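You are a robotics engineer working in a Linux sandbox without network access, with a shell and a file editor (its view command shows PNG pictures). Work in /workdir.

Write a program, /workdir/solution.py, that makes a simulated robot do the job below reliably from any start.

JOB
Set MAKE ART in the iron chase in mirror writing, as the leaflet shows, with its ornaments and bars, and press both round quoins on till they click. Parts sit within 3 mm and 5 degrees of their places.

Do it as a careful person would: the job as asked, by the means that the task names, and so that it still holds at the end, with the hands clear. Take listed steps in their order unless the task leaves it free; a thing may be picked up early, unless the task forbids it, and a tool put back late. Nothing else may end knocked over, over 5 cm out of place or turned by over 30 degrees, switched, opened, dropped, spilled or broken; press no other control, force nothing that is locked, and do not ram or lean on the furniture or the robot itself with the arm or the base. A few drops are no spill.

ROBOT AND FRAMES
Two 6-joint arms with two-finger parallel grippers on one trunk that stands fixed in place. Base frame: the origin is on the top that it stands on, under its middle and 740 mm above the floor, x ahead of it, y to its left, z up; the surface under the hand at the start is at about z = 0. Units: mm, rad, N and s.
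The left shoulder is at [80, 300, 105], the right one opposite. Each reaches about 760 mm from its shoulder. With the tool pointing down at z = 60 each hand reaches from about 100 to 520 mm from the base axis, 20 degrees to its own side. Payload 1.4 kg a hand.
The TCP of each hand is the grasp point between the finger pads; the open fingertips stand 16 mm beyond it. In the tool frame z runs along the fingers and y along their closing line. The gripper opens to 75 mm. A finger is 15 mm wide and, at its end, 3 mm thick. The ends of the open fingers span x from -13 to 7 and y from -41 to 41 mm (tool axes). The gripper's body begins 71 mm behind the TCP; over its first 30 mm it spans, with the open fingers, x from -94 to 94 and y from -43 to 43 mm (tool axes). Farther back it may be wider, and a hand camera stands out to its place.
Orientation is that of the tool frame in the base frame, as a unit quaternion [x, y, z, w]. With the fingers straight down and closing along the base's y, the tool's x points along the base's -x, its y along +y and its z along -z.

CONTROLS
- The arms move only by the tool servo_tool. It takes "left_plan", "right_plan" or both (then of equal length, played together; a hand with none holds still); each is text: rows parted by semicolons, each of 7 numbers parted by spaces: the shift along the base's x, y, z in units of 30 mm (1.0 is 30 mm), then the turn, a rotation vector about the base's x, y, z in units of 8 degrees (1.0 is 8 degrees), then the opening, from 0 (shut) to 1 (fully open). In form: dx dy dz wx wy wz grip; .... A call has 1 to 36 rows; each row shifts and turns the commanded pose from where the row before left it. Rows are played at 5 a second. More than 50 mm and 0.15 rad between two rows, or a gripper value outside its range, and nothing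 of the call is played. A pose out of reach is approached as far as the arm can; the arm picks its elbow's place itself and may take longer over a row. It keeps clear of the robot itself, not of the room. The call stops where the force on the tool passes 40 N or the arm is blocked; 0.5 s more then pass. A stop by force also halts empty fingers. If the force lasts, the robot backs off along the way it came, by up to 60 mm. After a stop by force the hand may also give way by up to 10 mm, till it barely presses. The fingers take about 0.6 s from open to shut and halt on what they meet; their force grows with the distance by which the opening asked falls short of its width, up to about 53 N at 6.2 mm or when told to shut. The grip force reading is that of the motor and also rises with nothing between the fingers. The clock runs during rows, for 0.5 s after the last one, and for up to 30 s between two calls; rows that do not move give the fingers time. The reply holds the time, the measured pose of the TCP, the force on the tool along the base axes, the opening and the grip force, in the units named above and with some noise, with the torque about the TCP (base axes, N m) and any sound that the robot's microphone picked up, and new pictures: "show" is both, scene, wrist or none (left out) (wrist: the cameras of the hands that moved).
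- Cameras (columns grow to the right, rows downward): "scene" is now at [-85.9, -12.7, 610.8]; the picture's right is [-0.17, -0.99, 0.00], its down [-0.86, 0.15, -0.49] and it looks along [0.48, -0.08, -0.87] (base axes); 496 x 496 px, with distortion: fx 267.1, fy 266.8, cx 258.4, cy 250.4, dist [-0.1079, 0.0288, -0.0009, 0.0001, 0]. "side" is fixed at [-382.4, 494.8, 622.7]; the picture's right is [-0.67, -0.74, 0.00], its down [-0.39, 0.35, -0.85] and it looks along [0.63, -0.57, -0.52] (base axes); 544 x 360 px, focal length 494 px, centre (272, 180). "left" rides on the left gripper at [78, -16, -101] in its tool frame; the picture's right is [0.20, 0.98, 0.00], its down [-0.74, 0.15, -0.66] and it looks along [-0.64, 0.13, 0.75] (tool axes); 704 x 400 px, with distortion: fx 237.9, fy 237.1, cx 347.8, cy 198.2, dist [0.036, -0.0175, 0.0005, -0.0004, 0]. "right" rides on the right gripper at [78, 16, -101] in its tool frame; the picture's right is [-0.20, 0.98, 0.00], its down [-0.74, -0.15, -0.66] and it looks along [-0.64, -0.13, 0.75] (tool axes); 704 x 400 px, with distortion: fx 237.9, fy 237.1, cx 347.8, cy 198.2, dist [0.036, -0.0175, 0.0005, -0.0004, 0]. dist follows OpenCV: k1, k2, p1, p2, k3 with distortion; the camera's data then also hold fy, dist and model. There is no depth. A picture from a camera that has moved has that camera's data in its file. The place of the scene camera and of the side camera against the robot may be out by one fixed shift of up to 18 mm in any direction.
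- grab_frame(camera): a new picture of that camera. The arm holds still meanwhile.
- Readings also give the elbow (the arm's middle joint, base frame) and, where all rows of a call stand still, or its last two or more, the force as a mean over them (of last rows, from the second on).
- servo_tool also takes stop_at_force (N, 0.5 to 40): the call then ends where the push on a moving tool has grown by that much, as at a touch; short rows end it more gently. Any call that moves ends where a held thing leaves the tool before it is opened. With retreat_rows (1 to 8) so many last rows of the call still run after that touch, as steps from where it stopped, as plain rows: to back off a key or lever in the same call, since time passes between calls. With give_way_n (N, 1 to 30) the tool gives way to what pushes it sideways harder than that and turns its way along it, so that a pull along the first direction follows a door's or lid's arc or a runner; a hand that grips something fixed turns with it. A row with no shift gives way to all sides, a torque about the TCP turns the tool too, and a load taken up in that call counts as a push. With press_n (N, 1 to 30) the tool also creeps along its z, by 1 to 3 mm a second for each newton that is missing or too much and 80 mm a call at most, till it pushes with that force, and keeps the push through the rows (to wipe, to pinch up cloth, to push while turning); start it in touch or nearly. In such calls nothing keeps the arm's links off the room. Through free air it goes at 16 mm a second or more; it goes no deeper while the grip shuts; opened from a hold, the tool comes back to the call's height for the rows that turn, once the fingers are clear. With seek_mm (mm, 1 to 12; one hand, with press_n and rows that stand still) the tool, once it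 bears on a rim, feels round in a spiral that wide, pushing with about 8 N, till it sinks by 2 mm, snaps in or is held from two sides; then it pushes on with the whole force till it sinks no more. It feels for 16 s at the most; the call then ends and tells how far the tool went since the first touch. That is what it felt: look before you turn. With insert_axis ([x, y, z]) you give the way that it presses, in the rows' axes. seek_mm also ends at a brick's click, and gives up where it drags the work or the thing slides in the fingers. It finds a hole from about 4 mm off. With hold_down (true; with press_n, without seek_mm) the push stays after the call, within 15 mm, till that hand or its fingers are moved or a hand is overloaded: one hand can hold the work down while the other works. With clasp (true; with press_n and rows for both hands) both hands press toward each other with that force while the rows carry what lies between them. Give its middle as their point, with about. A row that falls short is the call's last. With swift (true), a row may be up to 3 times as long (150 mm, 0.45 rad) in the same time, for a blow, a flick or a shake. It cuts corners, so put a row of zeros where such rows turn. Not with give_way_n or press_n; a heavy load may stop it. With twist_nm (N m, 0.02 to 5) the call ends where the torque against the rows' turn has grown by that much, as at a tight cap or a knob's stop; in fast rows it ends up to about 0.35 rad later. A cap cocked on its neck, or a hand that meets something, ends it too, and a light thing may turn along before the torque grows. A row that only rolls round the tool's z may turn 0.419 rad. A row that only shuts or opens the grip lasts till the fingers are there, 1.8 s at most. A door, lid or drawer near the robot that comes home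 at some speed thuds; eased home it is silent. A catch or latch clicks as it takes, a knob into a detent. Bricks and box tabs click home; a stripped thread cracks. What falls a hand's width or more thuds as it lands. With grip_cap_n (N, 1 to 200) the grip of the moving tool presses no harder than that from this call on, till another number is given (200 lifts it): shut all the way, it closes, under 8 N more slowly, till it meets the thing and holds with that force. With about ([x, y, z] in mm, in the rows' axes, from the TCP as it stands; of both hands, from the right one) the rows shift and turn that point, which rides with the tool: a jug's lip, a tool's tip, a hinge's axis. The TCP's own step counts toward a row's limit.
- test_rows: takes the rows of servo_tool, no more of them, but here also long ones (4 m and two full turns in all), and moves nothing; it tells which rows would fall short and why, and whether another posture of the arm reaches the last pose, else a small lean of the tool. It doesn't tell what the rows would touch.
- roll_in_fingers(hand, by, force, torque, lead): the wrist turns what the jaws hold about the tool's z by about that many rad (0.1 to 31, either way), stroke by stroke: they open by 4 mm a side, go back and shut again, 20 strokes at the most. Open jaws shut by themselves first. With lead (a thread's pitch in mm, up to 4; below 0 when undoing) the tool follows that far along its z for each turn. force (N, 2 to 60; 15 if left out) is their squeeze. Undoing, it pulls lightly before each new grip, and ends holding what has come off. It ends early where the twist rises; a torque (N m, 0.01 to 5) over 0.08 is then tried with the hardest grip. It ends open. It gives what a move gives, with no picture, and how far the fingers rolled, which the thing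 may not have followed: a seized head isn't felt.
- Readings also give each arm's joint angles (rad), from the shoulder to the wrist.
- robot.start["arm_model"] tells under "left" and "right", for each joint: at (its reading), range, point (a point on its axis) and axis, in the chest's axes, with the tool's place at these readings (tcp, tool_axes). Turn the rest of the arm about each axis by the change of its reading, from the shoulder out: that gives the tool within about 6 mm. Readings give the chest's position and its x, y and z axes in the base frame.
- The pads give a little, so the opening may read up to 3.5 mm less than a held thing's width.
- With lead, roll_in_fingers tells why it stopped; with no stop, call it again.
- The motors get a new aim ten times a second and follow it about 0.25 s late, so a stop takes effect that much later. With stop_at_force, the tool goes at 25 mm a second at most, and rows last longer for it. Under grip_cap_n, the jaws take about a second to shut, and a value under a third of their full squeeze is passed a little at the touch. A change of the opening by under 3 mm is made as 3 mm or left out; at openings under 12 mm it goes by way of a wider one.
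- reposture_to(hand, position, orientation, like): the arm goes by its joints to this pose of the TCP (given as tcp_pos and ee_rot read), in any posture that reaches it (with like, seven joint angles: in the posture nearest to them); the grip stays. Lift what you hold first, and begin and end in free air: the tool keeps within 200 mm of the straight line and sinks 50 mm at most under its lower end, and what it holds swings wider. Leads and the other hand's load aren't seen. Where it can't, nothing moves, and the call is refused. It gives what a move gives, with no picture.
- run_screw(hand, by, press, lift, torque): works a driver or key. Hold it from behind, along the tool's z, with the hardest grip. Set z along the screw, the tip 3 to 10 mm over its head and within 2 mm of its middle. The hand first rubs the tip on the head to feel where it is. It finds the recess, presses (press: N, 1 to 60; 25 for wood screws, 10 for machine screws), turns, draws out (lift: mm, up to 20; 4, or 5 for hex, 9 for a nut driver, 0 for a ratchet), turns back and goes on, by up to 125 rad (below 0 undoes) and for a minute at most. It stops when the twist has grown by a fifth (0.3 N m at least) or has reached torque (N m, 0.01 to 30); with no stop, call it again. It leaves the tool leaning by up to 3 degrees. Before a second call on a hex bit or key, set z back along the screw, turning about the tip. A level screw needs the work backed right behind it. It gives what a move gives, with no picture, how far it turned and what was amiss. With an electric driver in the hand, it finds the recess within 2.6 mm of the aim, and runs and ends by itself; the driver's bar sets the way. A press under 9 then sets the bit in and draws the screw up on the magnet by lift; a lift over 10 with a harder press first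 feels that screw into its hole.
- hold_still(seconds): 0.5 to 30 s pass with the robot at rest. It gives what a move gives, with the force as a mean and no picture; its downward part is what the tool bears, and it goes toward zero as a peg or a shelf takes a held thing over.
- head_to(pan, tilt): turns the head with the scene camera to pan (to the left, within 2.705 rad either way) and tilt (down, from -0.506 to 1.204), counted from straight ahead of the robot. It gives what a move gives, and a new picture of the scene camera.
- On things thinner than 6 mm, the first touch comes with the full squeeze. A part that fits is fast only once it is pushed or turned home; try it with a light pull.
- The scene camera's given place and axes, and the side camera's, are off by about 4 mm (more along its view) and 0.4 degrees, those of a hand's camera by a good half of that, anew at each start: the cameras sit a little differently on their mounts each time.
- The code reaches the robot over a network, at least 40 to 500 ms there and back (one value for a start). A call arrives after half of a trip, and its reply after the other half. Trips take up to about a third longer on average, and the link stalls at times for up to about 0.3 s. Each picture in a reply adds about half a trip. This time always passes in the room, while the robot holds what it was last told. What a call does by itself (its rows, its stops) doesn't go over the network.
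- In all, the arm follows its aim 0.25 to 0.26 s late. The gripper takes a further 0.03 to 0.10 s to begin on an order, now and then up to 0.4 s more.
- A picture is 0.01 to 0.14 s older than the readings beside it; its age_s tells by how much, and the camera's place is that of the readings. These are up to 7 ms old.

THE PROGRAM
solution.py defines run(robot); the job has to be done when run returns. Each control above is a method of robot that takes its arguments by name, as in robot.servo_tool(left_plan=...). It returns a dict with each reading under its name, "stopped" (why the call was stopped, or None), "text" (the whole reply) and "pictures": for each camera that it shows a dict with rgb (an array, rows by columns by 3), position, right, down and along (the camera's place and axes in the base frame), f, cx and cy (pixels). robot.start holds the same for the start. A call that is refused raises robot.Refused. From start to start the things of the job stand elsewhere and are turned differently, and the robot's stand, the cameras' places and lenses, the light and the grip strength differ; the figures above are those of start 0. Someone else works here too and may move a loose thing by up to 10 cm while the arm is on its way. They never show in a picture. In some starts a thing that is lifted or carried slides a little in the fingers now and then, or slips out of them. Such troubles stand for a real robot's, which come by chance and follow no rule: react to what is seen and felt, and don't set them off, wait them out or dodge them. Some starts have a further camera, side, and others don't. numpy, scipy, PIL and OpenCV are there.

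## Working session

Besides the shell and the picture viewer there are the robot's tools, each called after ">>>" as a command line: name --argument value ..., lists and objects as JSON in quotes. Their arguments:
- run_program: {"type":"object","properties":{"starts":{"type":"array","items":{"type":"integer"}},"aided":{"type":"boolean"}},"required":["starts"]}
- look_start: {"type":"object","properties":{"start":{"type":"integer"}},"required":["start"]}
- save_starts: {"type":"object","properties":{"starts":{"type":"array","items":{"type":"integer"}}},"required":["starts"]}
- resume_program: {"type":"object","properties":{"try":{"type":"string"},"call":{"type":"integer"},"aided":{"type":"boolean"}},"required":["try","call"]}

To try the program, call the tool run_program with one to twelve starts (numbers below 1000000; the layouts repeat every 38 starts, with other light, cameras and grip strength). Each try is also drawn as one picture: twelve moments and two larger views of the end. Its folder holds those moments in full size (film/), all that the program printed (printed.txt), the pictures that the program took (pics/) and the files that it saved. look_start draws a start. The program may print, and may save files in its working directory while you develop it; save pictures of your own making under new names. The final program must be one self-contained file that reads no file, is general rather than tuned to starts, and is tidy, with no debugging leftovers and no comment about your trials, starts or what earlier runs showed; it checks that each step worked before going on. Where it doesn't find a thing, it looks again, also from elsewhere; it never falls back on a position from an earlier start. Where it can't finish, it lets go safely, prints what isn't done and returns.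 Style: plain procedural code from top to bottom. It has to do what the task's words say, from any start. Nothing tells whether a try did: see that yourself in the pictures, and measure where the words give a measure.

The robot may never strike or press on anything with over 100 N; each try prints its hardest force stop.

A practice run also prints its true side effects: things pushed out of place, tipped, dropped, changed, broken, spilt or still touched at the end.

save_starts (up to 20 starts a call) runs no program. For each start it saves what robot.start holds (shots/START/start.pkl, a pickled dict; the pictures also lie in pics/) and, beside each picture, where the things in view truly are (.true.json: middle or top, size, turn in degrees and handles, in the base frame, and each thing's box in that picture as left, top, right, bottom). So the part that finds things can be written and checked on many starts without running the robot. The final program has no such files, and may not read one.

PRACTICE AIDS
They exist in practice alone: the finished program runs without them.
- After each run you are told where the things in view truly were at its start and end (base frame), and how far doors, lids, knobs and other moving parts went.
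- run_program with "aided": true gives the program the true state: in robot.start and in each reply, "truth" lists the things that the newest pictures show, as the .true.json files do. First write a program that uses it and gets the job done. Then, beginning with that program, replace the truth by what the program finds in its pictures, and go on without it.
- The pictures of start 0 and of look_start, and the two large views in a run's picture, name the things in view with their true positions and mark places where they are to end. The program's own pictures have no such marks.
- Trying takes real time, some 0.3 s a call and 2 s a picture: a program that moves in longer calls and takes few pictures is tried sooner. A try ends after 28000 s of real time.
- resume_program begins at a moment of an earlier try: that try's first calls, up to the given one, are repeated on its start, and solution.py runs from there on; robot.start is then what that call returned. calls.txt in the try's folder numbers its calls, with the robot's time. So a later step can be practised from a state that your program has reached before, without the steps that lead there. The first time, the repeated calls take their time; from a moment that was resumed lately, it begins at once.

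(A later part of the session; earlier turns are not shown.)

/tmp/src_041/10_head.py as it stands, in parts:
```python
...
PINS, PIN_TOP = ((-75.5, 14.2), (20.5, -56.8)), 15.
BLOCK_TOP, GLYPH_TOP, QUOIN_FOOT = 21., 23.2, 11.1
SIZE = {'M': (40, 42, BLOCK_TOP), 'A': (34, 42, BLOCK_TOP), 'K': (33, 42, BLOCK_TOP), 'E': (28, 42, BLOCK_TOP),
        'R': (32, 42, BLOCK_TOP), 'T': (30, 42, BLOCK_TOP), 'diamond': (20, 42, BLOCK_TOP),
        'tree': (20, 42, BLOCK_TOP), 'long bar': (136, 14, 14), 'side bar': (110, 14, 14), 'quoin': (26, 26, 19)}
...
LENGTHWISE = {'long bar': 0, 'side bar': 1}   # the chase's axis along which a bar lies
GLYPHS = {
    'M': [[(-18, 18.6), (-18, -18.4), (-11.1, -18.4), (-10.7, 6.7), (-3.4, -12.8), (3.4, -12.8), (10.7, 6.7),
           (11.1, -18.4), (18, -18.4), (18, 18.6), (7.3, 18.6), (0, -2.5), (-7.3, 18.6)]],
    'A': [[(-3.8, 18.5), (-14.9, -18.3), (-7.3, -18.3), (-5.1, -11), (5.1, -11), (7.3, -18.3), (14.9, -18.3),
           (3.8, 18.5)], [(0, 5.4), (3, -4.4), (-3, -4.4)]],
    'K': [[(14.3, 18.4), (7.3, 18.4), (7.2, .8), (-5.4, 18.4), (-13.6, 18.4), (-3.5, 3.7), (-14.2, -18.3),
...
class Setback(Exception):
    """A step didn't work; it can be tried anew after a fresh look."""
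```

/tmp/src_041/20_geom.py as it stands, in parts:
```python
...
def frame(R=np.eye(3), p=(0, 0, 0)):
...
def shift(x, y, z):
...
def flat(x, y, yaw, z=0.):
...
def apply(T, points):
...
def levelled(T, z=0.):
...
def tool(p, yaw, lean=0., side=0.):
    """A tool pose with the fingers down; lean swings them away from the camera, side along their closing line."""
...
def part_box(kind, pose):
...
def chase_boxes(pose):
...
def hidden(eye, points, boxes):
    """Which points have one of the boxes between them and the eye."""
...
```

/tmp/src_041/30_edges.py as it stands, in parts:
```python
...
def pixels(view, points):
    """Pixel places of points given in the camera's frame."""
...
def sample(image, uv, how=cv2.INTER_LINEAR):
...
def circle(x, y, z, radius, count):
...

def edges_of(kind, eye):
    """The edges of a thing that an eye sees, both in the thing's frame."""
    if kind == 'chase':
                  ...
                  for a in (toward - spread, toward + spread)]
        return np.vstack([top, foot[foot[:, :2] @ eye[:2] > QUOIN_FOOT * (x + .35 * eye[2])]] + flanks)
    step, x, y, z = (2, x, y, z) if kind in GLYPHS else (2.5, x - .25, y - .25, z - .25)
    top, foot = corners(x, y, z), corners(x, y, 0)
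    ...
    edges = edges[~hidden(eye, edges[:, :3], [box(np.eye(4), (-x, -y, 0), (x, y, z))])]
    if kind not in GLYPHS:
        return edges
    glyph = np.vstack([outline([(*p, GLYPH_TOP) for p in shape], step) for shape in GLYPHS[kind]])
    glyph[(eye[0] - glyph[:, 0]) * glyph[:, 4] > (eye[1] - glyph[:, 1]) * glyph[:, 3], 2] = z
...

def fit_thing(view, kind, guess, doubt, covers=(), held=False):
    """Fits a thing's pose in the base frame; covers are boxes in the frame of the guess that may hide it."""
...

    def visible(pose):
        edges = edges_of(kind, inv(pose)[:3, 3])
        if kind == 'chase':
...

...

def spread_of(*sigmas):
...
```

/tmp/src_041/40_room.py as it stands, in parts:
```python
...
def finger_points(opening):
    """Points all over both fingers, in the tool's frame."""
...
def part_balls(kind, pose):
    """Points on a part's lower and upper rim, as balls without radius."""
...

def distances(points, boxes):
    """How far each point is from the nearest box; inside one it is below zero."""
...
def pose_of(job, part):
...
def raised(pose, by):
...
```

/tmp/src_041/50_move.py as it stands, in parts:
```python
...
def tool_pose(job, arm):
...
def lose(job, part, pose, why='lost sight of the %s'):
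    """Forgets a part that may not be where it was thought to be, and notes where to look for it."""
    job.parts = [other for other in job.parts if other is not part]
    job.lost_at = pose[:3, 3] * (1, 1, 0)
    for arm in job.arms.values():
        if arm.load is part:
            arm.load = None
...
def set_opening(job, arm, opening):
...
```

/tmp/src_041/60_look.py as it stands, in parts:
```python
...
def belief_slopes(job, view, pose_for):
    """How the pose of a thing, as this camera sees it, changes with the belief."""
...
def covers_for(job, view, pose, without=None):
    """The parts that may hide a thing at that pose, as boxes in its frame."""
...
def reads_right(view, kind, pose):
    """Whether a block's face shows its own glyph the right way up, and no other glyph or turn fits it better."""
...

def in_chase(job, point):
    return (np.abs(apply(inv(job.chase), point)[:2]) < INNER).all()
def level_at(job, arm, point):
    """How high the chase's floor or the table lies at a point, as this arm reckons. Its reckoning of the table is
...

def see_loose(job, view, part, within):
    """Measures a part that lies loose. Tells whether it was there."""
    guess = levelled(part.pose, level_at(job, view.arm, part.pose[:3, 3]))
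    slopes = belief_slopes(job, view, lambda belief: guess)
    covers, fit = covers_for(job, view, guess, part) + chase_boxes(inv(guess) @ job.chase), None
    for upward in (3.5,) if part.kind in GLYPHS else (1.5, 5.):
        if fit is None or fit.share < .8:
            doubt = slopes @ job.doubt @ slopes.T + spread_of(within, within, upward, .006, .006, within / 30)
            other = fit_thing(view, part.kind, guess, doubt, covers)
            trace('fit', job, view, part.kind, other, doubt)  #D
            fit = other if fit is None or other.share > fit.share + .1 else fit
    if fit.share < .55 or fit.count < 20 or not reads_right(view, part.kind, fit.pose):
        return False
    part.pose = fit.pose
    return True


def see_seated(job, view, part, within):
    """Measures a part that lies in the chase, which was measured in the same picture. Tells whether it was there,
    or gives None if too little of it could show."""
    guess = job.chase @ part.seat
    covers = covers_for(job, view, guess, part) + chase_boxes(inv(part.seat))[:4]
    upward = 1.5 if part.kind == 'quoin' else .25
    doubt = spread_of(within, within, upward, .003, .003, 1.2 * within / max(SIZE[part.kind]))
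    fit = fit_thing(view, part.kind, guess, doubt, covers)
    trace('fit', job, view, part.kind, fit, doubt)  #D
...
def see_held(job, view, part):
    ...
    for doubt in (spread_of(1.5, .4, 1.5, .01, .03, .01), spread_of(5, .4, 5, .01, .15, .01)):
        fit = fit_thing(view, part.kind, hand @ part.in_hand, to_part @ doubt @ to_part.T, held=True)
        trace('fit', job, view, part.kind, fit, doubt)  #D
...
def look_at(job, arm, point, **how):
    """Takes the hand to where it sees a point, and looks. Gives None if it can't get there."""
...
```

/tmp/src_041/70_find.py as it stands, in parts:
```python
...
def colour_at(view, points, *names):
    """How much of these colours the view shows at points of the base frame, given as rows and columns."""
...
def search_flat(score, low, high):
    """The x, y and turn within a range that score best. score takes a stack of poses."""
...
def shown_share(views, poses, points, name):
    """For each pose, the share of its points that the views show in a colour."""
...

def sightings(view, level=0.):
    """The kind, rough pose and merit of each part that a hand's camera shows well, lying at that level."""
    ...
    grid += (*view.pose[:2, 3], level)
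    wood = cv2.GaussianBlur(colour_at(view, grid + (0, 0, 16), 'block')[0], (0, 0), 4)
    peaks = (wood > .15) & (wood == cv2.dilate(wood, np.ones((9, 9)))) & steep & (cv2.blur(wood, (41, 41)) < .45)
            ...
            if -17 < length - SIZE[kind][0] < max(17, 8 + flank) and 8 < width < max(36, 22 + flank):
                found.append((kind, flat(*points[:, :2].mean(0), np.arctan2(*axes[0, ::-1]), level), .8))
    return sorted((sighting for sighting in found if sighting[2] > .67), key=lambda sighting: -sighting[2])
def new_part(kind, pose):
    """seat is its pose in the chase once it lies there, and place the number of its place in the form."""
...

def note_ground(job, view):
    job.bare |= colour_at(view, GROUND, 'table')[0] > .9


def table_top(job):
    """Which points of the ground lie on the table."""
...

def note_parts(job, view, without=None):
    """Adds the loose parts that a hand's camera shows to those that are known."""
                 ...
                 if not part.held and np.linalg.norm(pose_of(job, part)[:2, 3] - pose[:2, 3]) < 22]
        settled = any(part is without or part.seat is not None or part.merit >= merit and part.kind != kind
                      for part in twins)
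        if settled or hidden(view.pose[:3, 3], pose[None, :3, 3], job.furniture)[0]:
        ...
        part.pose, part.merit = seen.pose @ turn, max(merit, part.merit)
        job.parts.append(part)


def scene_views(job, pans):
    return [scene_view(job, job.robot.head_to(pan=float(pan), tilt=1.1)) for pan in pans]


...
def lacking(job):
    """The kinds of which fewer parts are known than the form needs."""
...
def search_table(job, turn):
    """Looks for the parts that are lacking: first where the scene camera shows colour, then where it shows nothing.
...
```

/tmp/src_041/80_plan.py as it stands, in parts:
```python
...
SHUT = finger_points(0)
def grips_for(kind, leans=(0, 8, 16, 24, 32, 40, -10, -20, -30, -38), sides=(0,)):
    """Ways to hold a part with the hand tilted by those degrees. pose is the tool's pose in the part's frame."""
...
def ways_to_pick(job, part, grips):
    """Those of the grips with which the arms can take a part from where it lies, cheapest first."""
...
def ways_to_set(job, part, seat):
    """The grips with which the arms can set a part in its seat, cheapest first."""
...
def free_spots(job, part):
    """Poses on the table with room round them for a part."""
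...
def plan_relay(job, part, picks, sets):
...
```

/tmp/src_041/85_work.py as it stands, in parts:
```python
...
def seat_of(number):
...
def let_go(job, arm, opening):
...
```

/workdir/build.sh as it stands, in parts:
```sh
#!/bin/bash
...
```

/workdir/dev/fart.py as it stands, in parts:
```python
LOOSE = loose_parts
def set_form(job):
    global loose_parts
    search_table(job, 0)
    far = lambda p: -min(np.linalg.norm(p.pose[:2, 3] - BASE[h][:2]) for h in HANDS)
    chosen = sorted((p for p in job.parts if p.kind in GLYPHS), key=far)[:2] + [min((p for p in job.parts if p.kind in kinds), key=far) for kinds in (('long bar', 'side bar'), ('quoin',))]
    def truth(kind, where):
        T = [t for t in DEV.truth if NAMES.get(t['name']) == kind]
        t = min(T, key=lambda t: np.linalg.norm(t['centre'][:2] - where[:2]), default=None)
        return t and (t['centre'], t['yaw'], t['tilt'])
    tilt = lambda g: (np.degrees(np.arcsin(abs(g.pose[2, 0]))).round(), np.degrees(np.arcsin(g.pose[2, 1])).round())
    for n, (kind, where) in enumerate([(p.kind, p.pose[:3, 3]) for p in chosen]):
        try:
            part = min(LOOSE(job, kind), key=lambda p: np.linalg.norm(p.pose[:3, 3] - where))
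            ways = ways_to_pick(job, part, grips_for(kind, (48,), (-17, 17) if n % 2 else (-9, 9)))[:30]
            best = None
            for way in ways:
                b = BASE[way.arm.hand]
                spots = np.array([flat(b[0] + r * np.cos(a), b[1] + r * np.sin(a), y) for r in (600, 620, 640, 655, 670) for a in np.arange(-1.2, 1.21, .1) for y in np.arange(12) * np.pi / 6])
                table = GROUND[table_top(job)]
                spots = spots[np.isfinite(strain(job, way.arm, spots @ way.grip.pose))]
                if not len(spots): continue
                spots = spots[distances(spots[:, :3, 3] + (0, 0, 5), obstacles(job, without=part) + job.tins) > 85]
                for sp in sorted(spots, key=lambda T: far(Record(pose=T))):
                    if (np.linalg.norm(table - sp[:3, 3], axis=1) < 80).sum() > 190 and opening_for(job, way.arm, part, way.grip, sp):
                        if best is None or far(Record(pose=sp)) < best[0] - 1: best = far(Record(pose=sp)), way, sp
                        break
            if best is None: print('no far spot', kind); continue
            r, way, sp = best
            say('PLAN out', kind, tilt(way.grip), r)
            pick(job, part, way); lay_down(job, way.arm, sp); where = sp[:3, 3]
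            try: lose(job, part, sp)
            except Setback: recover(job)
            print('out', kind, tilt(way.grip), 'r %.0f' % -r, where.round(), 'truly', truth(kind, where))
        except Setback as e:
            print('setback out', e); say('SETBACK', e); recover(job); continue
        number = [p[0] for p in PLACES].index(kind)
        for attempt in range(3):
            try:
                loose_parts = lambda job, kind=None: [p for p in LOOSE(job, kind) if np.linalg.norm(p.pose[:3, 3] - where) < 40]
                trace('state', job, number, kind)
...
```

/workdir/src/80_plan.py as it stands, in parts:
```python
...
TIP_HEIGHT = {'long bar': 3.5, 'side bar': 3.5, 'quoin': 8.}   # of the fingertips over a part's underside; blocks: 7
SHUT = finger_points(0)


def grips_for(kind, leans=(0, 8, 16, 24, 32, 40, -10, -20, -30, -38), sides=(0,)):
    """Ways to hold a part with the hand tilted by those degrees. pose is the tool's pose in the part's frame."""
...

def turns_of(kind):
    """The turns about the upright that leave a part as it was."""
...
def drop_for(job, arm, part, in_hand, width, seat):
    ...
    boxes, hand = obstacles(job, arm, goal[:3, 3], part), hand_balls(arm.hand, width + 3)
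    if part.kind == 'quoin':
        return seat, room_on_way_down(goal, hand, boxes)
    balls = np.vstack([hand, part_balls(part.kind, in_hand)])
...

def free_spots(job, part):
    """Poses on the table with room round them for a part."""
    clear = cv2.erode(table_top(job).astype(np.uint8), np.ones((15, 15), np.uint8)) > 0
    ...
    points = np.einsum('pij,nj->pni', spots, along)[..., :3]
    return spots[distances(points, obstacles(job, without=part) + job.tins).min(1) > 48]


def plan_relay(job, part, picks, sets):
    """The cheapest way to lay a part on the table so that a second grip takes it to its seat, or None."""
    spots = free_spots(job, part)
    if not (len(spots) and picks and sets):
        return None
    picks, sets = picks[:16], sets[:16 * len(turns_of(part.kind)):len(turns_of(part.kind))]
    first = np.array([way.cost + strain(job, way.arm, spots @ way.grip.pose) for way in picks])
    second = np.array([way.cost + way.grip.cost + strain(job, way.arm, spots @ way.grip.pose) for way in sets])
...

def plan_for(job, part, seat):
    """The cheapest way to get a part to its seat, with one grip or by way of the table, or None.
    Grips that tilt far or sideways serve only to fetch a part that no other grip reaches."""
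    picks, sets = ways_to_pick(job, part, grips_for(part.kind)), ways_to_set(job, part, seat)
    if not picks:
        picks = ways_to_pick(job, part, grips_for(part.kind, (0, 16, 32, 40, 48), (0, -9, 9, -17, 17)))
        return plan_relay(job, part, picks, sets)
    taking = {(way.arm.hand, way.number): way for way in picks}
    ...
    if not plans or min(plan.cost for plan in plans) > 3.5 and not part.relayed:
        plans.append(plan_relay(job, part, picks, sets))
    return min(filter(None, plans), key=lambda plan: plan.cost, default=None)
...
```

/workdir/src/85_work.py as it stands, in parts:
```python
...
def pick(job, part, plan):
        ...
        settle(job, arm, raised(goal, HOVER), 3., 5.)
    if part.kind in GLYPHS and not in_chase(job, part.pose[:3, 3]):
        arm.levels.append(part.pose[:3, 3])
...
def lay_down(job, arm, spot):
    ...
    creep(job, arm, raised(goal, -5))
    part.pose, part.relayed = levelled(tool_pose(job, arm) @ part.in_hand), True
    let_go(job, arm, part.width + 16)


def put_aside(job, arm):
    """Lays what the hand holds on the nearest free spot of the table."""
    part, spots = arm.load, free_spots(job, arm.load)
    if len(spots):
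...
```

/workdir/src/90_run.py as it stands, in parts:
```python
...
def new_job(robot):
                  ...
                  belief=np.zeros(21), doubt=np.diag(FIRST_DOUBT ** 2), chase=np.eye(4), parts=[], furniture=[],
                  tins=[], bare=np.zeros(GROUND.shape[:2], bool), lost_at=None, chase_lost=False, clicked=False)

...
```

```bash
cd /workdir; sed -n 700,733p runs/041_start2025/calls.txt | awk '{printf "%s %.1f %s; ", $1, $2-p, substr($4,1,4); p=$2}'; python3 - <<'E'
import json
for n in ('775_left','790_right','805_right','812_right'): print(n, json.load(open(f'/workdir/runs/041_start2025/pics/{n}.json'))['position'])
E
```

```text
700 1308.8 serv; 701 1.7 serv; 702 1.3 serv; 703 0.7 serv; 704 1.8 serv; 705 1.2 serv; 706 0.8 serv; 707 1.5 serv; 708 1.4 serv; 709 1.3 serv; 710 0.7 serv; 711 1.6 serv; 712 1.2 serv; 713 0.8 serv; 714 2.3 serv; 715 0.8 serv; 716 3.8 serv; 717 0.8 serv; 718 5.5 serv; 719 0.8 serv; 720 6.4 serv; 721 1.6 serv; 722 2.2 serv; 723 2.1 test; 724 0.1 test; 725 5.0 serv; 726 0.1 test; 727 0.5 test; 728 0.2 test; 729 1.6 serv; 730 0.1 test; 731 0.1 test; 732 3.0 serv; 733 0.8 serv; 775_left [321.5, -8.5, 107.1]
790_right [134.6, -212.9, 152.0]
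805_right [125.5, -260.2, 225.0]
812_right [142.8, -227.4, 157.5]
```

```bash
cd /workdir; cat > solution.py <<'E'
import numpy as np
def run(robot):
    def show(r):
        print(r['t'], r['right_tcp_pos'], r['right_ee_rot'], r['right_opening'], r['right_grip_force'], [(t['centre'], t['tilt']) for t in r.get('truth', []) if 'quoin' in t['name'] and t['centre'][1] < 0], r['stopped'])
    show(robot.start)
    g = robot.start['right_opening'] / 75
    show(robot.servo_tool(right_plan='0 0 0 0 0 0 %f' % g, show='wrist'))
    show(robot.servo_tool(right_plan='; '.join(['0 0 0 0 0 0 0'] * 4), show='wrist'))
    for k in range(10):
        show(robot.servo_tool(right_plan='0 0 .2 0 0 0 0; 0 0 0 0 0 0 0', show='wrist'))
E
```

```text
(no output)
```

>>> resume_program --try "041_start2025" --call 739 --aided true

```text
start 2025: the program ran to its end; ended at 1382 s after 12 calls; force stops 0; side effects: none; picture: runs/043_start2025/film.png
truly, at the start (base frame, mm): iron chase middle [320.0, 36.0, 8.0], turned -135.0 degrees; letter m block middle [348.0, 232.0, 12.0], turned 28.0 degrees; letter a block middle [485.0, 282.0, 12.0], turned 43.0 degrees; letter k block middle [519.0, 227.0, 12.0], turned -11.0 degrees; letter e block middle [553.0, 164.0, 12.0], turned 64.0 degrees; diamond ornament block middle [401.0, 183.0, 12.0], turned 2.0 degrees; letter a block middle [501.0, 377.0, 12.0], turned 65.0 degrees; letter r block middle [258.0, 203.0, 12.0], turned -121.0 degrees; letter t block middle [669.0, 292.0, 12.0], turned 103.0 degrees; tree ornament block middle [615.0, 122.0, 12.0], turned 56.0 degrees; long spacing bar middle [57.0, -75.0, 7.0], turned -112.0 degrees; long spacing bar middle [141.0, -150.0, 7.0], turned -110.0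 degrees; side bar middle [221.0, -318.0, 7.0], turned -28.0 degrees; round quoin middle [223.0, -241.0, 10.0], turned 120.0 degrees; round quoin middle [351.0, -104.0, 10.0], turned 33.0 degrees; leaflet middle [525.0, -139.0, 133.0], turned -129.0 degrees
truly, at the end (base frame, mm): iron chase middle [321.0, 36.0, 8.0], turned -135.0 degrees; letter m block middle [307.0, -47.0, 17.0], turned -135.0 degrees; letter a block middle [279.0, 4.0, 17.0], turned -135.0 degrees; letter k block middle [357.0, 3.0, 17.0], turned -135.0 degrees; letter e block middle [378.0, 25.0, 17.0], turned -135.0 degrees; diamond ornament block middle [260.0, -15.0, 17.0], turned -135.0 degrees; letter a block middle [333.0, -21.0, 17.0], turned -135.0 degrees; letter r block middle [302.0, 28.0, 17.0], turned -135.0 degrees; letter t block middle [324.0, 50.0, 17.0], turned -135.0 degrees; tree ornament block middle [341.0, 67.0, 17.0], turned -135.0 degrees; long spacing bar middle [281.0, 46.0, 12.0], turned 45.0 degrees; long spacing bar middle [321.0, 7.0, 12.0], turned 45.0 degrees; side bar middle [370.0, 65.0, 12.0], turned -46.0 degrees; round quoin middle [209.0, -248.0, 10.0], turned 124.0 degrees; round quoin middle [384.0, 80.0, 15.0], turned 126.0 degrees; leaflet middle [525.0, -139.0, 133.0], turned -129.0 degrees
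1368.6 [219.9, -233.4, 27.4] [0.07, 0.996, 0.041, 0.041] 46.1 0.1 [([223.0, -241.0, 10.0], 0)] None
1369.3 [219.9, -233.4, 27.3] [0.07, 0.996, 0.041, 0.041] 46.1 0.1 [([223.0, -241.0, 10.0], 0)] None
1371.0 [220.3, -233.6, 27.3] [0.071, 0.996, 0.042, 0.042] 24.5 55.0 [([223.0, -241.0, 10.0], 0)] None
1372.0 [219.2, -233.6, 29.3] [0.071, 0.996, 0.041, 0.042] 24.5 56.2 [([222.0, -241.0, 11.0], 0)] None
1373.1 [218.9, -234.1, 33.8] [0.072, 0.996, 0.042, 0.041] 24.5 56.7 [([221.0, -241.0, 16.0], 0)] None
1374.1 [219.5, -233.9, 39.8] [0.072, 0.996, 0.042, 0.041] 24.5 55.6 [([222.0, -241.0, 22.0], 0)] None
1375.2 [219.0, -234.2, 46.4] [0.072, 0.996, 0.041, 0.041] 24.5 55.4 [([221.0, -241.0, 28.0], 0)] None
1376.2 [219.5, -234.0, 52.6] [0.072, 0.996, 0.041, 0.041] 24.5 55.9 [([222.0, -241.0, 35.0], 0)] None
1377.4 [219.8, -234.1, 58.6] [0.073, 0.996, 0.041, 0.04] 0.0 42.9 [([209.0, -248.0, 10.0], 0)] stopped in row 2 (right hand): the held thing left the tool; the commanded pose is now the measured one
1378.4 [217.7, -234.8, 60.5] [0.074, 0.996, 0.039, 0.034] 0.0 43.5 [([209.0, -248.0, 10.0], 0)] None
1379.5 [219.0, -234.2, 66.8] [0.072, 0.996, 0.039, 0.035] 0.0 43.2 [([209.0, -248.0, 10.0], 0)] None
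1380.5 [218.8, -234.3, 72.8] [0.073, 0.996, 0.039, 0.034] 0.0 42.5 [([209.0, -248.0, 10.0], 0)] None
1381.6 [219.4, -234.6, 78.1] [0.074, 0.996, 0.038, 0.035] 0.0 43.6 [([209.0, -248.0, 10.0], 0)] None
```

```bash
cd /workdir; ./build.sh final; cmp solution.py /tmp/solution_041.py && echo restored; cat dev/main.py; grep -n "#D" src/*.py | cut -c1-170; cat dev/meas.py
```

```text
restored
RESUME = None
def resumed(job):
    return load_job(job.robot, RESUME) if RESUME else job
src/30_edges.py:224:        if along: trace('say', None, 'OVERHANG', kind, along, fit.share)  #D
src/50_move.py:70:        trace('send', job, arm, reply)  #D
src/50_move.py:71:        if barred: trace('say', job, 'BARRED', count)  #D
src/50_move.py:172:        trace('settle', job, arm, attempt, aside, over, near)  #D
src/50_move.py:176:            trace('say', job, 'BLOCKED' if attempt < 5 else 'UNSETTLED', aside, over)  #D
src/50_move.py:259:    trace('travel', job, arm, best, [round(berth) for _, berth in berths], route)  #D
src/60_look.py:22:    trace('look', job, arm, view, reply)  #D
src/60_look.py:30:    trace('look', job, None, view, reply)  #D
src/60_look.py:73:    trace('fit', job, view, 'chase', fit, doubt)  #D
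src/60_look.py:113:    trace('say', None, 'reads', kind, likeness[kind, 0], max(likeness.values()))  #D
src/60_look.py:140:            trace('fit', job, view, part.kind, other, doubt)  #D
src/60_look.py:156:    trace('fit', job, view, part.kind, fit, doubt)  #D
src/60_look.py:171:        trace('fit', job, view, part.kind, fit, doubt)  #D
src/70_find.py:65:    trace('say', job, 'chase found', place, score)  #D
src/70_find.py:99:    trace('say', job, 'leaflet found', place, score)  #D
src/80_plan.py:53:        trace('say', job, 'CANNOT work at', arm.hand, goal[:3, 3], q)  #D
src/85_work.py:120:    trace('say', job, 'released', way, (inv(job.chase) @ tool_pose(job, arm) @ part.in_hand)[2] - (0, 0, 0, FLOOR))  #D
src/85_work.py:186:        trace('say', job, 'gaps', part.kind, gaps, np.degrees(skew))  #D
src/87_quoin.py:31:        trace('say', job, 'quoin', force, off)  #D
src/87_quoin.py:47:        trace('say', job, 'peck', aim, drift)  #D
src/90_run.py:5:    if job.furniture: return  #D
src/90_run.py:18:    trace('say', job, 'pins', np.array(signs), 'belief', job.belief[:12] * 1e3, job.belief[12:])  #D
src/90_run.py:53:    trace('say', job, 'PLAN', kind, plan.arm.hand, plan.grip.cost, plan.grip.width, plan.opening, plan.cost, None if plan.spot is None else plan.spot[:2,
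src/90_run.py:94:            trace('say', job, 'check', part.kind, len(offsets[part.place]), np.array([x, y, np.degrees(skew)]))  #D
src/90_run.py:106:    trace('state', job, number, PLACES[number][0])  #D
src/90_run.py:128:            trace('say', job, 'SETBACK', trouble)  #D
src/90_run.py:154:    robot = Spy(robot)  #D
src/90_run.py:156:    job = resumed(job)  #D
src/90_run.py:162:    trace('state', job, 'end')  #D
src/90_run.py:168:    trace('end', job)  #D
import numpy as np, itertools, sys
P={'m':[(68.5,48.8,0)],'a':[(31.5,48.8,0),(51.5,-7.2,0)],'k':[(-2,48.8,0)],'e':[(-32.5,48.8,0)],'d':[(78.5,-7.2,0)],'r':[(18.5,-7.2,0)],'t':[(-12.5,-7.2,0)],'tree':[(-37.5,-7.2,0)],'l':[(20.5,20.8,0),(20.5,-35.2,0)],'s':[(-54.5,14.8,90)],'q':[(-75.5,14.2,0),(20.5,-56.8,0)]}
ORDER='m a k e d a r t tree l l s q q'.split()
for row in open(sys.argv[1]):
    if not row.strip(): continue
    name,rest=row.split(':'); v=np.array(rest.replace(';',' ').split(),float).reshape(15,3)
    c=v[0]; a=np.radians(c[2]); R=np.array([[np.cos(a),np.sin(a)],[-np.sin(a),np.cos(a)]])
    wd=wa=0; used=set()
    for k,p in zip(ORDER,v[1:]):
        l=R@(p[:2]-c[:2]); d,i=min((np.hypot(*(l-t[:2])),i) for i,t in enumerate(np.array(P[k])))
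        assert (k,i) not in used; used.add((k,i))
        per=180 if k in 'd l s'.split() else 360
        an=0 if k=='q' else abs((p[2]-c[2]-P[k][i][2]+per/2)%per-per/2)
        wd=max(wd,d); wa=max(wa,an)
    print(name,'worst %.1f mm %.0f deg'%(wd,wa))
```

```bash
cd /workdir; python3 - <<'E'
import cv2,numpy as np
P='runs/041_start2025/pics/'
ims=[]
for n,(x,y) in (('790_right',(350,153)),('812_right',(348,146)),('824_right',(346,160)),('834_right',(349,175)),('839_right',(348,175))):
    im=cv2.imread(P+n+'.png')[y-34:y+34,x-34:x+34]; ims.append(cv2.resize(im,None,fx=3.5,fy=3.5,interpolation=cv2.INTER_CUBIC))
import glob,os
F=sorted(glob.glob(P+'*t.png'),key=lambda f:int(os.path.basename(f).split('_')[0]))[-5:]
row=[cv2.resize(cv2.imread(f)[20:260,230:470],(238,238)) for f in F]
cv2.imwrite('v/a.png',np.vstack([np.hstack(ims),np.hstack(row)]))
E
```

```text
(no output)
```

View /workdir/v/a.png

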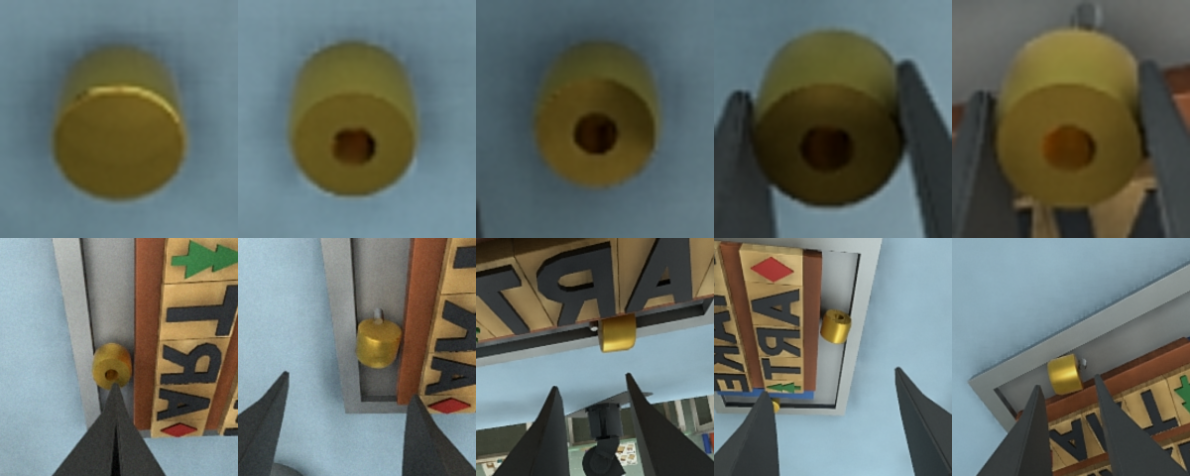

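```bash
cd /workdir; python3 - <<'E'
exec(open('dev/ed.py').read())
sub('src/10_head.py',"BLOCK_TOP, GLYPH_TOP, QUOIN_FOOT = 21., 23.2, 11.1","BLOCK_TOP, GLYPH_TOP, QUOIN_FOOT, BORE = 21., 23.2, 11.1, 4.")
# geometry of parts that lie any way up
sub('src/40_room.py',"def distances(points, boxes):",'''def middle_of(kind, pose):
    return apply(pose, (0, 0, SIZE[kind][2] / 2))


def toppled(part):
    return part.pose[2, 2] < .7


def grounded(kind, R, point=(0, 0, 0)):
    """The pose of a part that is turned by R and touches the level of a point, with its middle over that point."""
    rims = part_balls(kind, np.eye(4))[:, :3] * (1, 1, GLYPH_TOP / BLOCK_TOP if kind in GLYPHS else 1)
    return frame(R, point - middle_of(kind, frame(R)) * (1, 1, 0) - (0, 0, (rims @ R[2]).min()))


def at_rest(kind, pose, level=0.):
    """The pose in which a part comes to lie on a level, on the side that is lowest now."""
    if pose[2, 2] > .7:
        return levelled(pose, level)
    up = pose[2, :3]
    side = up * (1, 1, 0) if kind == 'quoin' and abs(up[2]) < .7 else up * (np.abs(up) == np.abs(up).max())
    R = pose[:3, :3] @ rot(np.cross(side / np.linalg.norm(side), up))
    return grounded(kind, R, np.r_[middle_of(kind, pose)[:2], level])


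def lie_of(part):
    """The pose of a part as it lies, without its place and its turn about the upright."""
    R = at_rest(part.kind, part.pose)[:3, :3]
    x, y, _ = R[:, 2 if abs(R[2, 2]) < .7 else 0]
    return grounded(part.kind, rot([0, 0, -np.arctan2(y, x)]) @ R)


def distances(points, boxes):''')
sub('src/30_edges.py','''def edges_of(kind, eye):
    """The edges of a thing that an eye sees, both in the thing's frame."""''','''def edges_of(kind, eye, plain=False):
    """The edges of a thing that an eye sees, both in the thing's frame. plain leaves a block's glyph out."""''')
sub('src/30_edges.py','''        return np.vstack([top, foot[foot[:, :2] @ eye[:2] > QUOIN_FOOT * (x + .35 * eye[2])]] + flanks)
''','''        top = top if eye[2] > z else top[top[:, :2] @ eye[:2] > x * x]
        if eye[2] < 0:
            return np.vstack([top, foot, circle(0, 0, 0, BORE, 12)] + flanks)
        return np.vstack([top, foot[foot[:, :2] @ eye[:2] > QUOIN_FOOT * (x + .35 * eye[2])]] + flanks)
''')
sub('src/30_edges.py',"""    if kind not in GLYPHS:
        return edges
""","""    if plain or kind not in GLYPHS:
        return edges
""")
sub('src/30_edges.py',"covers=(), held=False):","covers=(), held=False, plain=False):")
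sub('src/30_edges.py',"edges = edges_of(kind, inv(pose)[:3, 3])","edges = edges_of(kind, inv(pose)[:3, 3], plain)")
sub('src/50_move.py',"""    job.lost_at = pose[:3, 3] * (1, 1, 0)
""","""    job.lost_at = pose[:3, 3] * (1, 1, 0)
    job.lost_kinds.add(part.kind)
""")
sub('src/90_run.py',"lost_at=None, chase_lost=False, clicked=False)","lost_at=None, lost_kinds=set(), chase_lost=False,\n                  clicked=False)")
# looking
sub('src/60_look.py',"def in_chase(job, point):",'''def shows_mark(view, kind, pose, height):
    """Whether a part's level face at that height shows a glyph or a bore."""
    if kind == 'quoin':
        rings = np.array([circle(0, 0, height, radius, 16)[:, :3] for radius in (BORE / 2, BORE + 3.5)])
        middle, around = np.median(sample(view.rgb, pixels(view, apply(inv(view.pose) @ pose, rings)))[..., 1], 1)
        trace('say', None, 'bore', middle / around)  #D
        return middle < .8 * around
    grid = np.stack(np.meshgrid(*[np.linspace(-.35, .35, 12) * size for size in SIZE[kind][:2]], height), -1)[:, :, 0]
    wood, seen = colour_at(view, apply(pose, grid), 'block', 'seen')
    trace('say', None, 'wood', wood.sum() / max(1, seen.sum()))  #D
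    return wood.sum() < .75 * seen.sum()


def wrong_end(view, kind, pose):
    """Whether the top or underside that the view shows of a block or quoin looks like the opposite one."""
    eye, top = apply(inv(pose), view.pose[:3, 3]), SIZE[kind][2]
    if kind in LENGTHWISE or abs(eye[2] - top / 2) - top / 2 < .25 * np.linalg.norm(eye):
        return False
    return shows_mark(view, kind, pose, top * (eye[2] > 0)) != ((eye[2] > 0) == (kind in GLYPHS))


def in_chase(job, point):''')
between('src/60_look.py',"def see_loose(","def see_seated(",'''def see_loose(job, view, part, within):
    """Measures a part that lies loose. Tells how well it fits the picture, from 0 if it wasn't there to 1."""
    guess = at_rest(part.kind, part.pose, level_at(job, view.arm, part.pose[:3, 3]))
    slopes, to_part = belief_slopes(job, view, lambda belief: guess), np.kron(np.eye(2), guess[:3, :3].T)
    covers, fit = covers_for(job, view, guess, part) + chase_boxes(inv(guess) @ job.chase), None
    for upward in (3.5,) if part.kind in GLYPHS else (1.5, 5.):
        if fit is None or fit.share < .8:
            doubt = to_part @ spread_of(within, within, upward, .006, .006, within / 30) @ to_part.T
            other = fit_thing(view, part.kind, guess, slopes @ job.doubt @ slopes.T + doubt, covers,
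                              plain=toppled(part))
            trace('fit', job, view, part.kind, other, doubt)  #D
            fit = other if fit is None or other.share > fit.share + .1 else fit
    if fit.share < .55 or fit.count < 20:
        return 0
    if abs(guess[2, 2]) < .7:
        turned = frame(rot([0, 0, np.pi]) @ fit.pose[:3, :3], apply(fit.pose, (0, 0, SIZE[part.kind][2])))
        fit.pose = turned if wrong_end(view, part.kind, fit.pose) else fit.pose
    elif wrong_end(view, part.kind, fit.pose) if toppled(part) or part.kind == 'quoin' else \\
            not reads_right(view, part.kind, fit.pose):
        return 0
    part.pose = fit.pose
    return fit.share


''')
sub('src/60_look.py',"to_part @ doubt @ to_part.T, held=True)","to_part @ doubt @ to_part.T, held=True,\n                        plain=toppled(part))")
# finding
between('src/70_find.py',"def sightings(view, level=0.):","    wood = cv2.GaussianBlur(colour_at",'''def ground_under(view):
    """A grid of 3 mm on the table round a hand's camera, and how aslant the camera sees each of its points."""
    grid = np.stack(np.meshgrid(*[np.arange(-110, 111) * 3.] * 2, 0., indexing='ij'), -1)[:, :, 0]
    return grid + (*view.pose[:2, 3], 0), np.linalg.norm(grid, axis=2) / view.pose[2, 3]


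def sightings(view):
    """The kind, rough pose and merit of each upright part that a hand's camera shows well."""
    grid, slant = ground_under(view)
    steep = slant < 1.6
''')
sub('src/70_find.py',"np.arctan2(*axes[0, ::-1]), level), .8))","np.arctan2(*axes[0, ::-1])), .8))")
sub('src/70_find.py','''def note_parts(job, view, without=None):''','''def likeliest_lie(job, view, kind, colour, near):
    """The block or quoin, whichever way up, that best explains a patch of colour about a point; or None."""
    middle, level = np.array([0, 0, SIZE[kind][2] / 2]), level_at(job, view.arm, near)
    rims, best, found = part_balls(kind, np.eye(4))[::2, :3] - middle, 0., None
    for turn in ((np.pi, 0, 0), (np.pi / 2, 0, 0), (0, 0, 0) if kind == 'quoin' else (0, np.pi / 2, 0)):
        lie = grounded(kind, rot(turn), (0, 0, level))
        inner, outer = [apply(lie, middle + rims * (1 + by / np.array(SIZE[kind]))) for by in (-5, 7)]
        place, score = search_flat(
            lambda poses: shown_share([view], poses, inner, colour) - .6 * shown_share([view], poses, outer, colour),
            (*near[:2] - 22, 0), (*near[:2] + 22, 2 * np.pi))
        part = new_part(kind, flat(*place) @ lie)
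        share = see_loose(job, view, part, 3.)
        trace('say', job, 'lie', kind, turn, score, share)  #D
        if share and share + score > best:
            best, found = share + score, part
    return found


def note_toppled(job, view, kind):
    """Adds a block or quoin that a hand's camera shows on its side or upside down."""
    (grid, slant), colour = ground_under(view), 'quoin' if kind == 'quoin' else 'block'
    known = [part_box(part.kind, pose_of(job, part)) for part in job.parts if not part.held] + job.furniture
    grid = grid + (0, 0, 12)
    unknown = (distances(grid, known) > 4) & ~hidden(view.pose[:3, 3], grid.reshape(-1, 3), known).reshape(slant.shape)
    patch = cv2.GaussianBlur(colour_at(view, grid, colour)[0] * unknown, (0, 0), 4)
    peaks = (patch > .25) & (patch == cv2.dilate(patch, np.ones((13, 13)))) & (slant < 1.3)
    for near in grid[peaks & (cv2.blur(patch, (41, 41)) < .45)][:4]:
        part = likeliest_lie(job, view, kind, colour, near)
        if part is not None and toppled(part) and distances(middle_of(kind, part.pose), known) > 5:
            return job.parts.append(part)


def note_parts(job, view, without=None):''')
sub('src/70_find.py','''    note_ground(job, view)
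    for kind, pose, merit in sightings(view):
''','''    note_ground(job, view)
    if 'quoin' in job.lost_kinds.intersection(lacking(job)):
        note_toppled(job, view, 'quoin')
    for kind, pose, merit in sightings(view):
''')
sub('src/70_find.py',"settled = any(part is without or part.seat is not None or part.merit >= merit and part.kind != kind\n                      for part in twins)",
"settled = any(part is without or part.seat is not None or toppled(part)\n                      or part.merit >= merit and part.kind != kind for part in twins)")
sub('src/70_find.py','''        job.parts.append(part)


def scene_views''','''        job.parts.append(part)
    for kind in job.lost_kinds.intersection(lacking(job), GLYPHS):
        note_toppled(job, view, kind)


def scene_views''')
# planning
sub('src/80_plan.py',"def turns_of(kind):",'''def toppled_grips(kind, lie, leans):
    """Ways to hold a part that lies so, with the hand tilted by a first angle where it takes the part and by a
    second where it lays it down. laid is the part's pose then; only grips that turn it toward upright count."""
    grips, count = [], 16 if kind == 'quoin' and lie[2, 2] < -.7 else 4
    for yaw, (first, second) in product(np.arange(count) * 2 * np.pi / count, np.radians(leans)):
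        laid = lie if first == second else grounded(kind, rot([0, first - second, 0]) @ rot([0, 0, -yaw]) @ lie[:3, :3])
        pose = inv(lie) @ tool(middle_of(kind, lie), yaw, first) @ shift(1.5, 0, -8)
        for T in (lie, laid):
            pose = inv(T) @ raised(T @ pose, max(0, 3.5 - apply(T @ pose, SHUT)[:, 2].min()))
        cost = (first / .5) ** 2 if first == second else 5 * (np.pi / 2 - abs(first - second)) + (first < 0)
        if first == second or laid[2, 2] > lie[2, 2] + .5:
            grips.append(Record(pose=pose, width=SIZE[kind][np.abs(pose[:3, 1]).argmax()], laid=laid,
                                cost=cost + middle_of(kind, laid)[2] / 10))
    return grips


def turns_of(kind):''')
sub('src/80_plan.py',"SHUT = finger_points(0)\n","SHUT = finger_points(0)\nQUARTER_TURNS = ((48, -38), (40, -38), (48, -30), (-38, 48), (-38, 40), (-30, 48))   # the hand's tilt, in degrees\n")
sub('src/80_plan.py','''def free_spots(job, part):
    """Poses on the table with room round them for a part."""''','''def free_spots(job, part, lie):
    """Poses on the table with room round them for a part that lies so."""''')
sub('src/80_plan.py',"job.tins).min(1) > 48]","job.tins).min(1) > 48] @ lie")
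sub('src/80_plan.py','''def plan_relay(job, part, picks, sets):
    """The cheapest way to lay a part on the table so that a second grip takes it to its seat, or None."""
    spots = free_spots(job, part)
''','''def plan_relay(job, part, picks, sets, lie=np.eye(4)):
    """The cheapest way to lay a part on the table so that a second grip takes it further, or None."""
    spots = free_spots(job, part, lie)
''')
sub('src/80_plan.py',"    picks, sets = picks[:16], sets[:16 * len(turns_of(part.kind)):len(turns_of(part.kind))]\n","    picks, sets = picks[:16], sets[:16]\n")
sub('src/80_plan.py',"def plan_for(job, part, seat):",'''def plan_righting(job, part):
    """The cheapest way to give a toppled part a quarter turn toward upright, or else to lay it where it can get one."""
    grips = toppled_grips(part.kind, lie_of(part), QUARTER_TURNS)
    plans = [plan_relay(job, part, [way], [way], way.grip.laid) for way in ways_to_pick(job, part, grips)[:4]]
    if min((plan.cost for plan in plans if plan), default=np.inf) > 10 + 6 * part.relayed:
        picks = ways_to_pick(job, part, toppled_grips(part.kind, lie_of(part), np.c_[LEANS, LEANS]))
        turning = [Record(arm=arm, grip=grip, cost=3.) for grip in grips for arm in job.arms.values()]
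        plans.append(plan_relay(job, part, picks, turning, lie_of(part)))
    return min(filter(None, plans), key=lambda plan: plan.cost, default=None)


def plan_for(job, part, seat):''')
sub('src/80_plan.py','''    picks, sets = ways_to_pick(job, part, grips_for(part.kind)), ways_to_set(job, part, seat)
''','''    if toppled(part):
        return plan_righting(job, part)
    picks, sets = ways_to_pick(job, part, grips_for(part.kind)), ways_to_set(job, part, seat)
    unlike = sets[::len(turns_of(part.kind))]
''')
sub('src/80_plan.py',"return plan_relay(job, part, picks, sets)","return plan_relay(job, part, picks, unlike)")
sub('src/80_plan.py',"plans.append(plan_relay(job, part, picks, sets))","plans.append(plan_relay(job, part, picks, unlike))")
sub('src/80_plan.py',"leans=(0, 8, 16, 24, 32, 40, -10, -20, -30, -38)","leans=LEANS")
sub('src/80_plan.py',"QUARTER_TURNS = ((48, -38), (40, -38), (48, -30), (-38, 48), (-38, 40), (-30, 48))   # the hand's tilt, in degrees\n",
"LEANS = (0, 8, 16, 24, 32, 40, -10, -20, -30, -38)   # the hand's tilt, in degrees\nQUARTER_TURNS = ((48, -38), (40, -38), (48, -30), (-38, 48), (-38, 40), (-30, 48))\n")
# work
sub('src/85_work.py',"""        if part.kind == 'quoin':
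            part.pose = part.pose @ flat""","""        if part.pose[:3, 2] @ before[:3, 2] < 0:
            raise Setback('the %s lies the other way round' % part.kind)
        if part.kind == 'quoin':
            part.pose = part.pose @ flat""")
sub('src/85_work.py',"if part.kind in GLYPHS and not in_chase(job, part.pose[:3, 3]):","if part.kind in GLYPHS and not toppled(part) and not in_chase(job, part.pose[:3, 3]):")
sub('src/85_work.py',"""    part.pose, part.relayed = levelled(tool_pose(job, arm) @ part.in_hand), True
    let_go(job, arm, part.width + 16)
""","""    was_toppled, part.relayed = toppled(part), True
    part.pose = at_rest(part.kind, tool_pose(job, arm) @ part.in_hand)
    let_go(job, arm, part.width + 16)
    if was_toppled and not toppled(part):
        lose(job, part, part.pose, 'the %s was stood up and has to be read anew')
""")
sub('src/85_work.py',"free_spots(job, arm.load)","free_spots(job, arm.load, lie_of(arm.load))")
E
./build.sh final; awk 'length>120{print FILENAME": "FNR": "length}' solution.py; grep -n "level=\|sightings(" src/*.py | cut -c1-140
```

```text
src/40_room.py:45:def at_rest(kind, pose, level=0.):
src/70_find.py:152:def sightings(view):
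src/70_find.py:228:    for kind, pose, merit in sightings(view):
```

```bash
cd /workdir; python3 - <<'E'
exec(open('dev/ed.py').read())
sub('src/80_plan.py',"""    if min((plan.cost for plan in plans if plan), default=np.inf) > 10 + 6 * part.relayed:
""","""    plans = list(filter(None, plans))
    if not plans or min(plan.cost for plan in plans) > 12 and not part.relayed:
""")
s=open('src/80_plan.py').read()
f=s[s.index('def toppled_grips'):s.index('def turns_of')].replace('def toppled_grips','def toppling_grips').replace("laid[2, 2] > lie[2, 2] + .5","laid[2, 2] < lie[2, 2] - .5")
open('dev/tip.py','w').write(f+'''
LOOSE = loose_parts
def truth_at(kind, where):
    T = [t for t in DEV.truth if NAMES.get(t['name']) == kind]
    t = min(T, key=lambda t: np.linalg.norm(t['centre'][:2] - where[:2]), default=None)
    return t and (t['centre'], t['tilt'])
def set_form(job):
    global loose_parts
    search_table(job, 0)
    random = np.random.default_rng(int(abs(job.chase[0, 3] + job.chase[1, 3])))
    for kind, rolls in (('quoin', 2), ('quoin', 1), (random.choice(['tree', 'diamond']), random.integers(1, 3)), (random.choice(list('MAKERT')), random.integers(1, 3))):
        kind = str(kind)
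        try:
            for roll in range(rolls):
                options = []
                for part in LOOSE(job, kind) if roll == 0 else [part]:
                    ways = ways_to_pick(job, part, toppling_grips(kind, lie_of(part), QUARTER_TURNS))[:8]
                    ways = [ways[k] for k in random.permutation(len(ways))[:3]]
                    options += [(plan, part) for way in ways for plan in [plan_relay(job, part, [way], [way], way.grip.laid)] if plan]
                if not options: print('cannot topple', kind); break
                plan, part = min(options, key=lambda o: o[0].cost + 3 * random.random())
                pick(job, part, plan); lay_down(job, plan.arm, plan.spot)
                set_opening(job, plan.arm, 75)
                for turn in (0, 1.2, -1.2):
                    view = look_at(job, plan.arm, part.pose[:3, 3] * (1, 1, 0), turn=turn)
                    if view is not None: pickle.dump((kind, part.pose, view, vars(job) | dict(robot=None), DEV.truth), open('top_%03d.pkl' % DEV.pics, 'wb'))
                where = part.pose[:3, 3]
                print('toppled', kind, part.pose[2, 2].round(), where.round(), truth_at(kind, where))
            if not options and roll == 0: continue
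            lose(job, part, part.pose)
        except Setback as e:
            if 'lost sight' not in str(e): print('setback out', e)
            others = [p for p in job.parts if not toppled(p)]
            recover(job)
        number = [p[0] for p in PLACES].index(kind)
        for attempt in range(10):
            try:
                mine = [p for p in job.parts if p.kind == kind and toppled(p)]
                if not mine and kind not in lacking(job): print('  upright after', attempt); break
                loose_parts = lambda job, kind=None: [p for p in LOOSE(job, kind) if toppled(p)]
                trace('state', job, number, kind)
                if not mine:
                    print('  searching'); search_table(job, (0, .9, -.9)[attempt % 3]); continue
                part, plan = choose(job, number)
                where = part.pose[:3, 3]
                print('  ', kind, 'up %.0f -> %.1f' % (part.pose[2, 2], plan.spot[2, 2]), 'cost %.1f' % plan.cost, truth_at(kind, where))
                pick(job, part, plan); lay_down(job, plan.arm, plan.spot)
            except Setback as e:
                print('  setback', e); say('SETBACK', e); loose_parts = LOOSE; recover(job)
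            except GiveUp as e:
                print('  giveup', e); say('SETBACK GIVEUP', e); break
        loose_parts = LOOSE
def open_places(job): return []
def judge(job): print('tilted:', [(t['name'], t['tilt']) for t in job.robot.head_to(pan=0., tilt=1.1)['truth'] if t['tilt'] > 5 and t['name'] != 'leaflet'])
''')
E
cat > dev/t1.py <<'E'
exec(open('/workdir/dev/lib.py').read())
exec(open('/workdir/dev/tip.py').read().split('LOOSE =')[0])
job=Record(**pickle.load(open(sorted(glob.glob('runs/040_start32/state_*'))[0],'rb')),lost_kinds=set())
for kind in ('quoin','tree','M'):
    part=loose_parts(job,kind)[0]; keep=part.pose
    for turn in ((np.pi,0,0),(np.pi/2,0,0),(0,np.pi/2,0)):
        part.pose=levelled(keep)@grounded(kind,rot(turn)); part.relayed=False
        for n in range(4):
            t=time.time(); plan=plan_for(job,part,seat_of(0))
            if plan is None: print(kind,turn,'none'); break
            G=part.pose@plan.grip.pose; H=plan.spot@plan.grip.pose
            print(kind,part.pose[2,2].round(),'->',plan.spot[2,2].round(2),'cost %.1f'%plan.cost,plan.arm.hand,plan.grip.width,'c',apply(plan.grip.pose,(-1.5,0,8)),'at',G[:3,3].round(),H[:3,3].round(),'%.1fs'%(time.time()-t))
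            part.pose=at_rest(kind,plan.spot); part.relayed=True
            if not toppled(part): break
    part.pose=keep
E
python3 dev/t1.py
```

```text
quoin -1.0 -> -0.07 cost 8.0 left 26 c [0.  0.  4.2] at [229. -79.  19.] [211. -70.  21.] 1.1s
quoin -0.0 -> 0.98 cost 15.2 right 26 c [-0.58 -0.   12.24] at [225. -70.  21.] [213. -70.  19.] 0.1s
quoin 0.0 -> 0.98 cost 10.2 right 26 c [0.   1.77 9.5 ] at [233. -88.  20.] [223. -75.  20.] 0.3s
quoin 0.0 -> 0.0 cost 8.6 left 26 c [ 0.  -0.   9.5] at [233. -81.  21.] [222. -69.  21.] 0.6s
quoin 0.0 -> 1.0 cost 7.6 right 26 c [-1.88 -0.   10.63] at [213. -74.  19.] [223. -75.  19.] 0.4s
tree -1.0 -> -0.07 cost 7.2 left 42 c [-0.63  0.    8.36] at [393. 223.  19.] [370. 236.  19.] 0.7s
tree -0.0 -> 1.0 cost 8.6 right 42 c [-4.81  0.   10.63] at [370. 223.  19.] [ 303. -126.   19.] 1.2s
tree 0.0 -> 1.0 cost 7.6 left 20 c [-0.   0.  10.5] at [394. 213.  25.] [370. 234.  19.] 1.3s
tree 0.0 -> 0.0 cost 8.3 left 42 c [-1.5  0.  10.5] at [397. 220.  20.] [370. 228.  20.] 0.3s
tree 0.0 -> 1.0 cost 7.3 left 42 c [-4.81  0.   10.63] at [370. 237.  19.] [370. 239.  19.] 0.4s
M -1.0 -> -0.07 cost 10.3 left 42 c [0.  0.  8.4] at [513.  99.  19.] [490. 146.  28.] 0.5s
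M -0.0 -> -0.0 cost 9.8 left 21.0 c [-0.   0.  10.5] at [486. 140.  27.] [488. 143.  27.] 0.3s
M -0.0 -> 1.0 cost 7.9 left 42 c [ 0.   0.  10.5] at [484. 137.  24.] [340. 264.  19.] 0.8s
M 0.0 -> 0.0 cost 10.4 left 21.0 c [-0.  -0.  10.5] at [515.  97.  28.] [455. 170.  28.] 0.2s
M 0.0 -> 1.0 cost 7.8 left 40 c [-0.  -0.  10.5] at [460. 177.  25.] [340. 264.  19.] 0.8s
M 0.0 -> 1.0 cost 8.0 left 42 c [ 0.   0.  10.5] at [513.  99.  24.] [340. 264.  19.] 0.6s
```

```bash
cd /workdir; ./build.sh dev/main.py dev/tip.py
```

```text
(no output)
```

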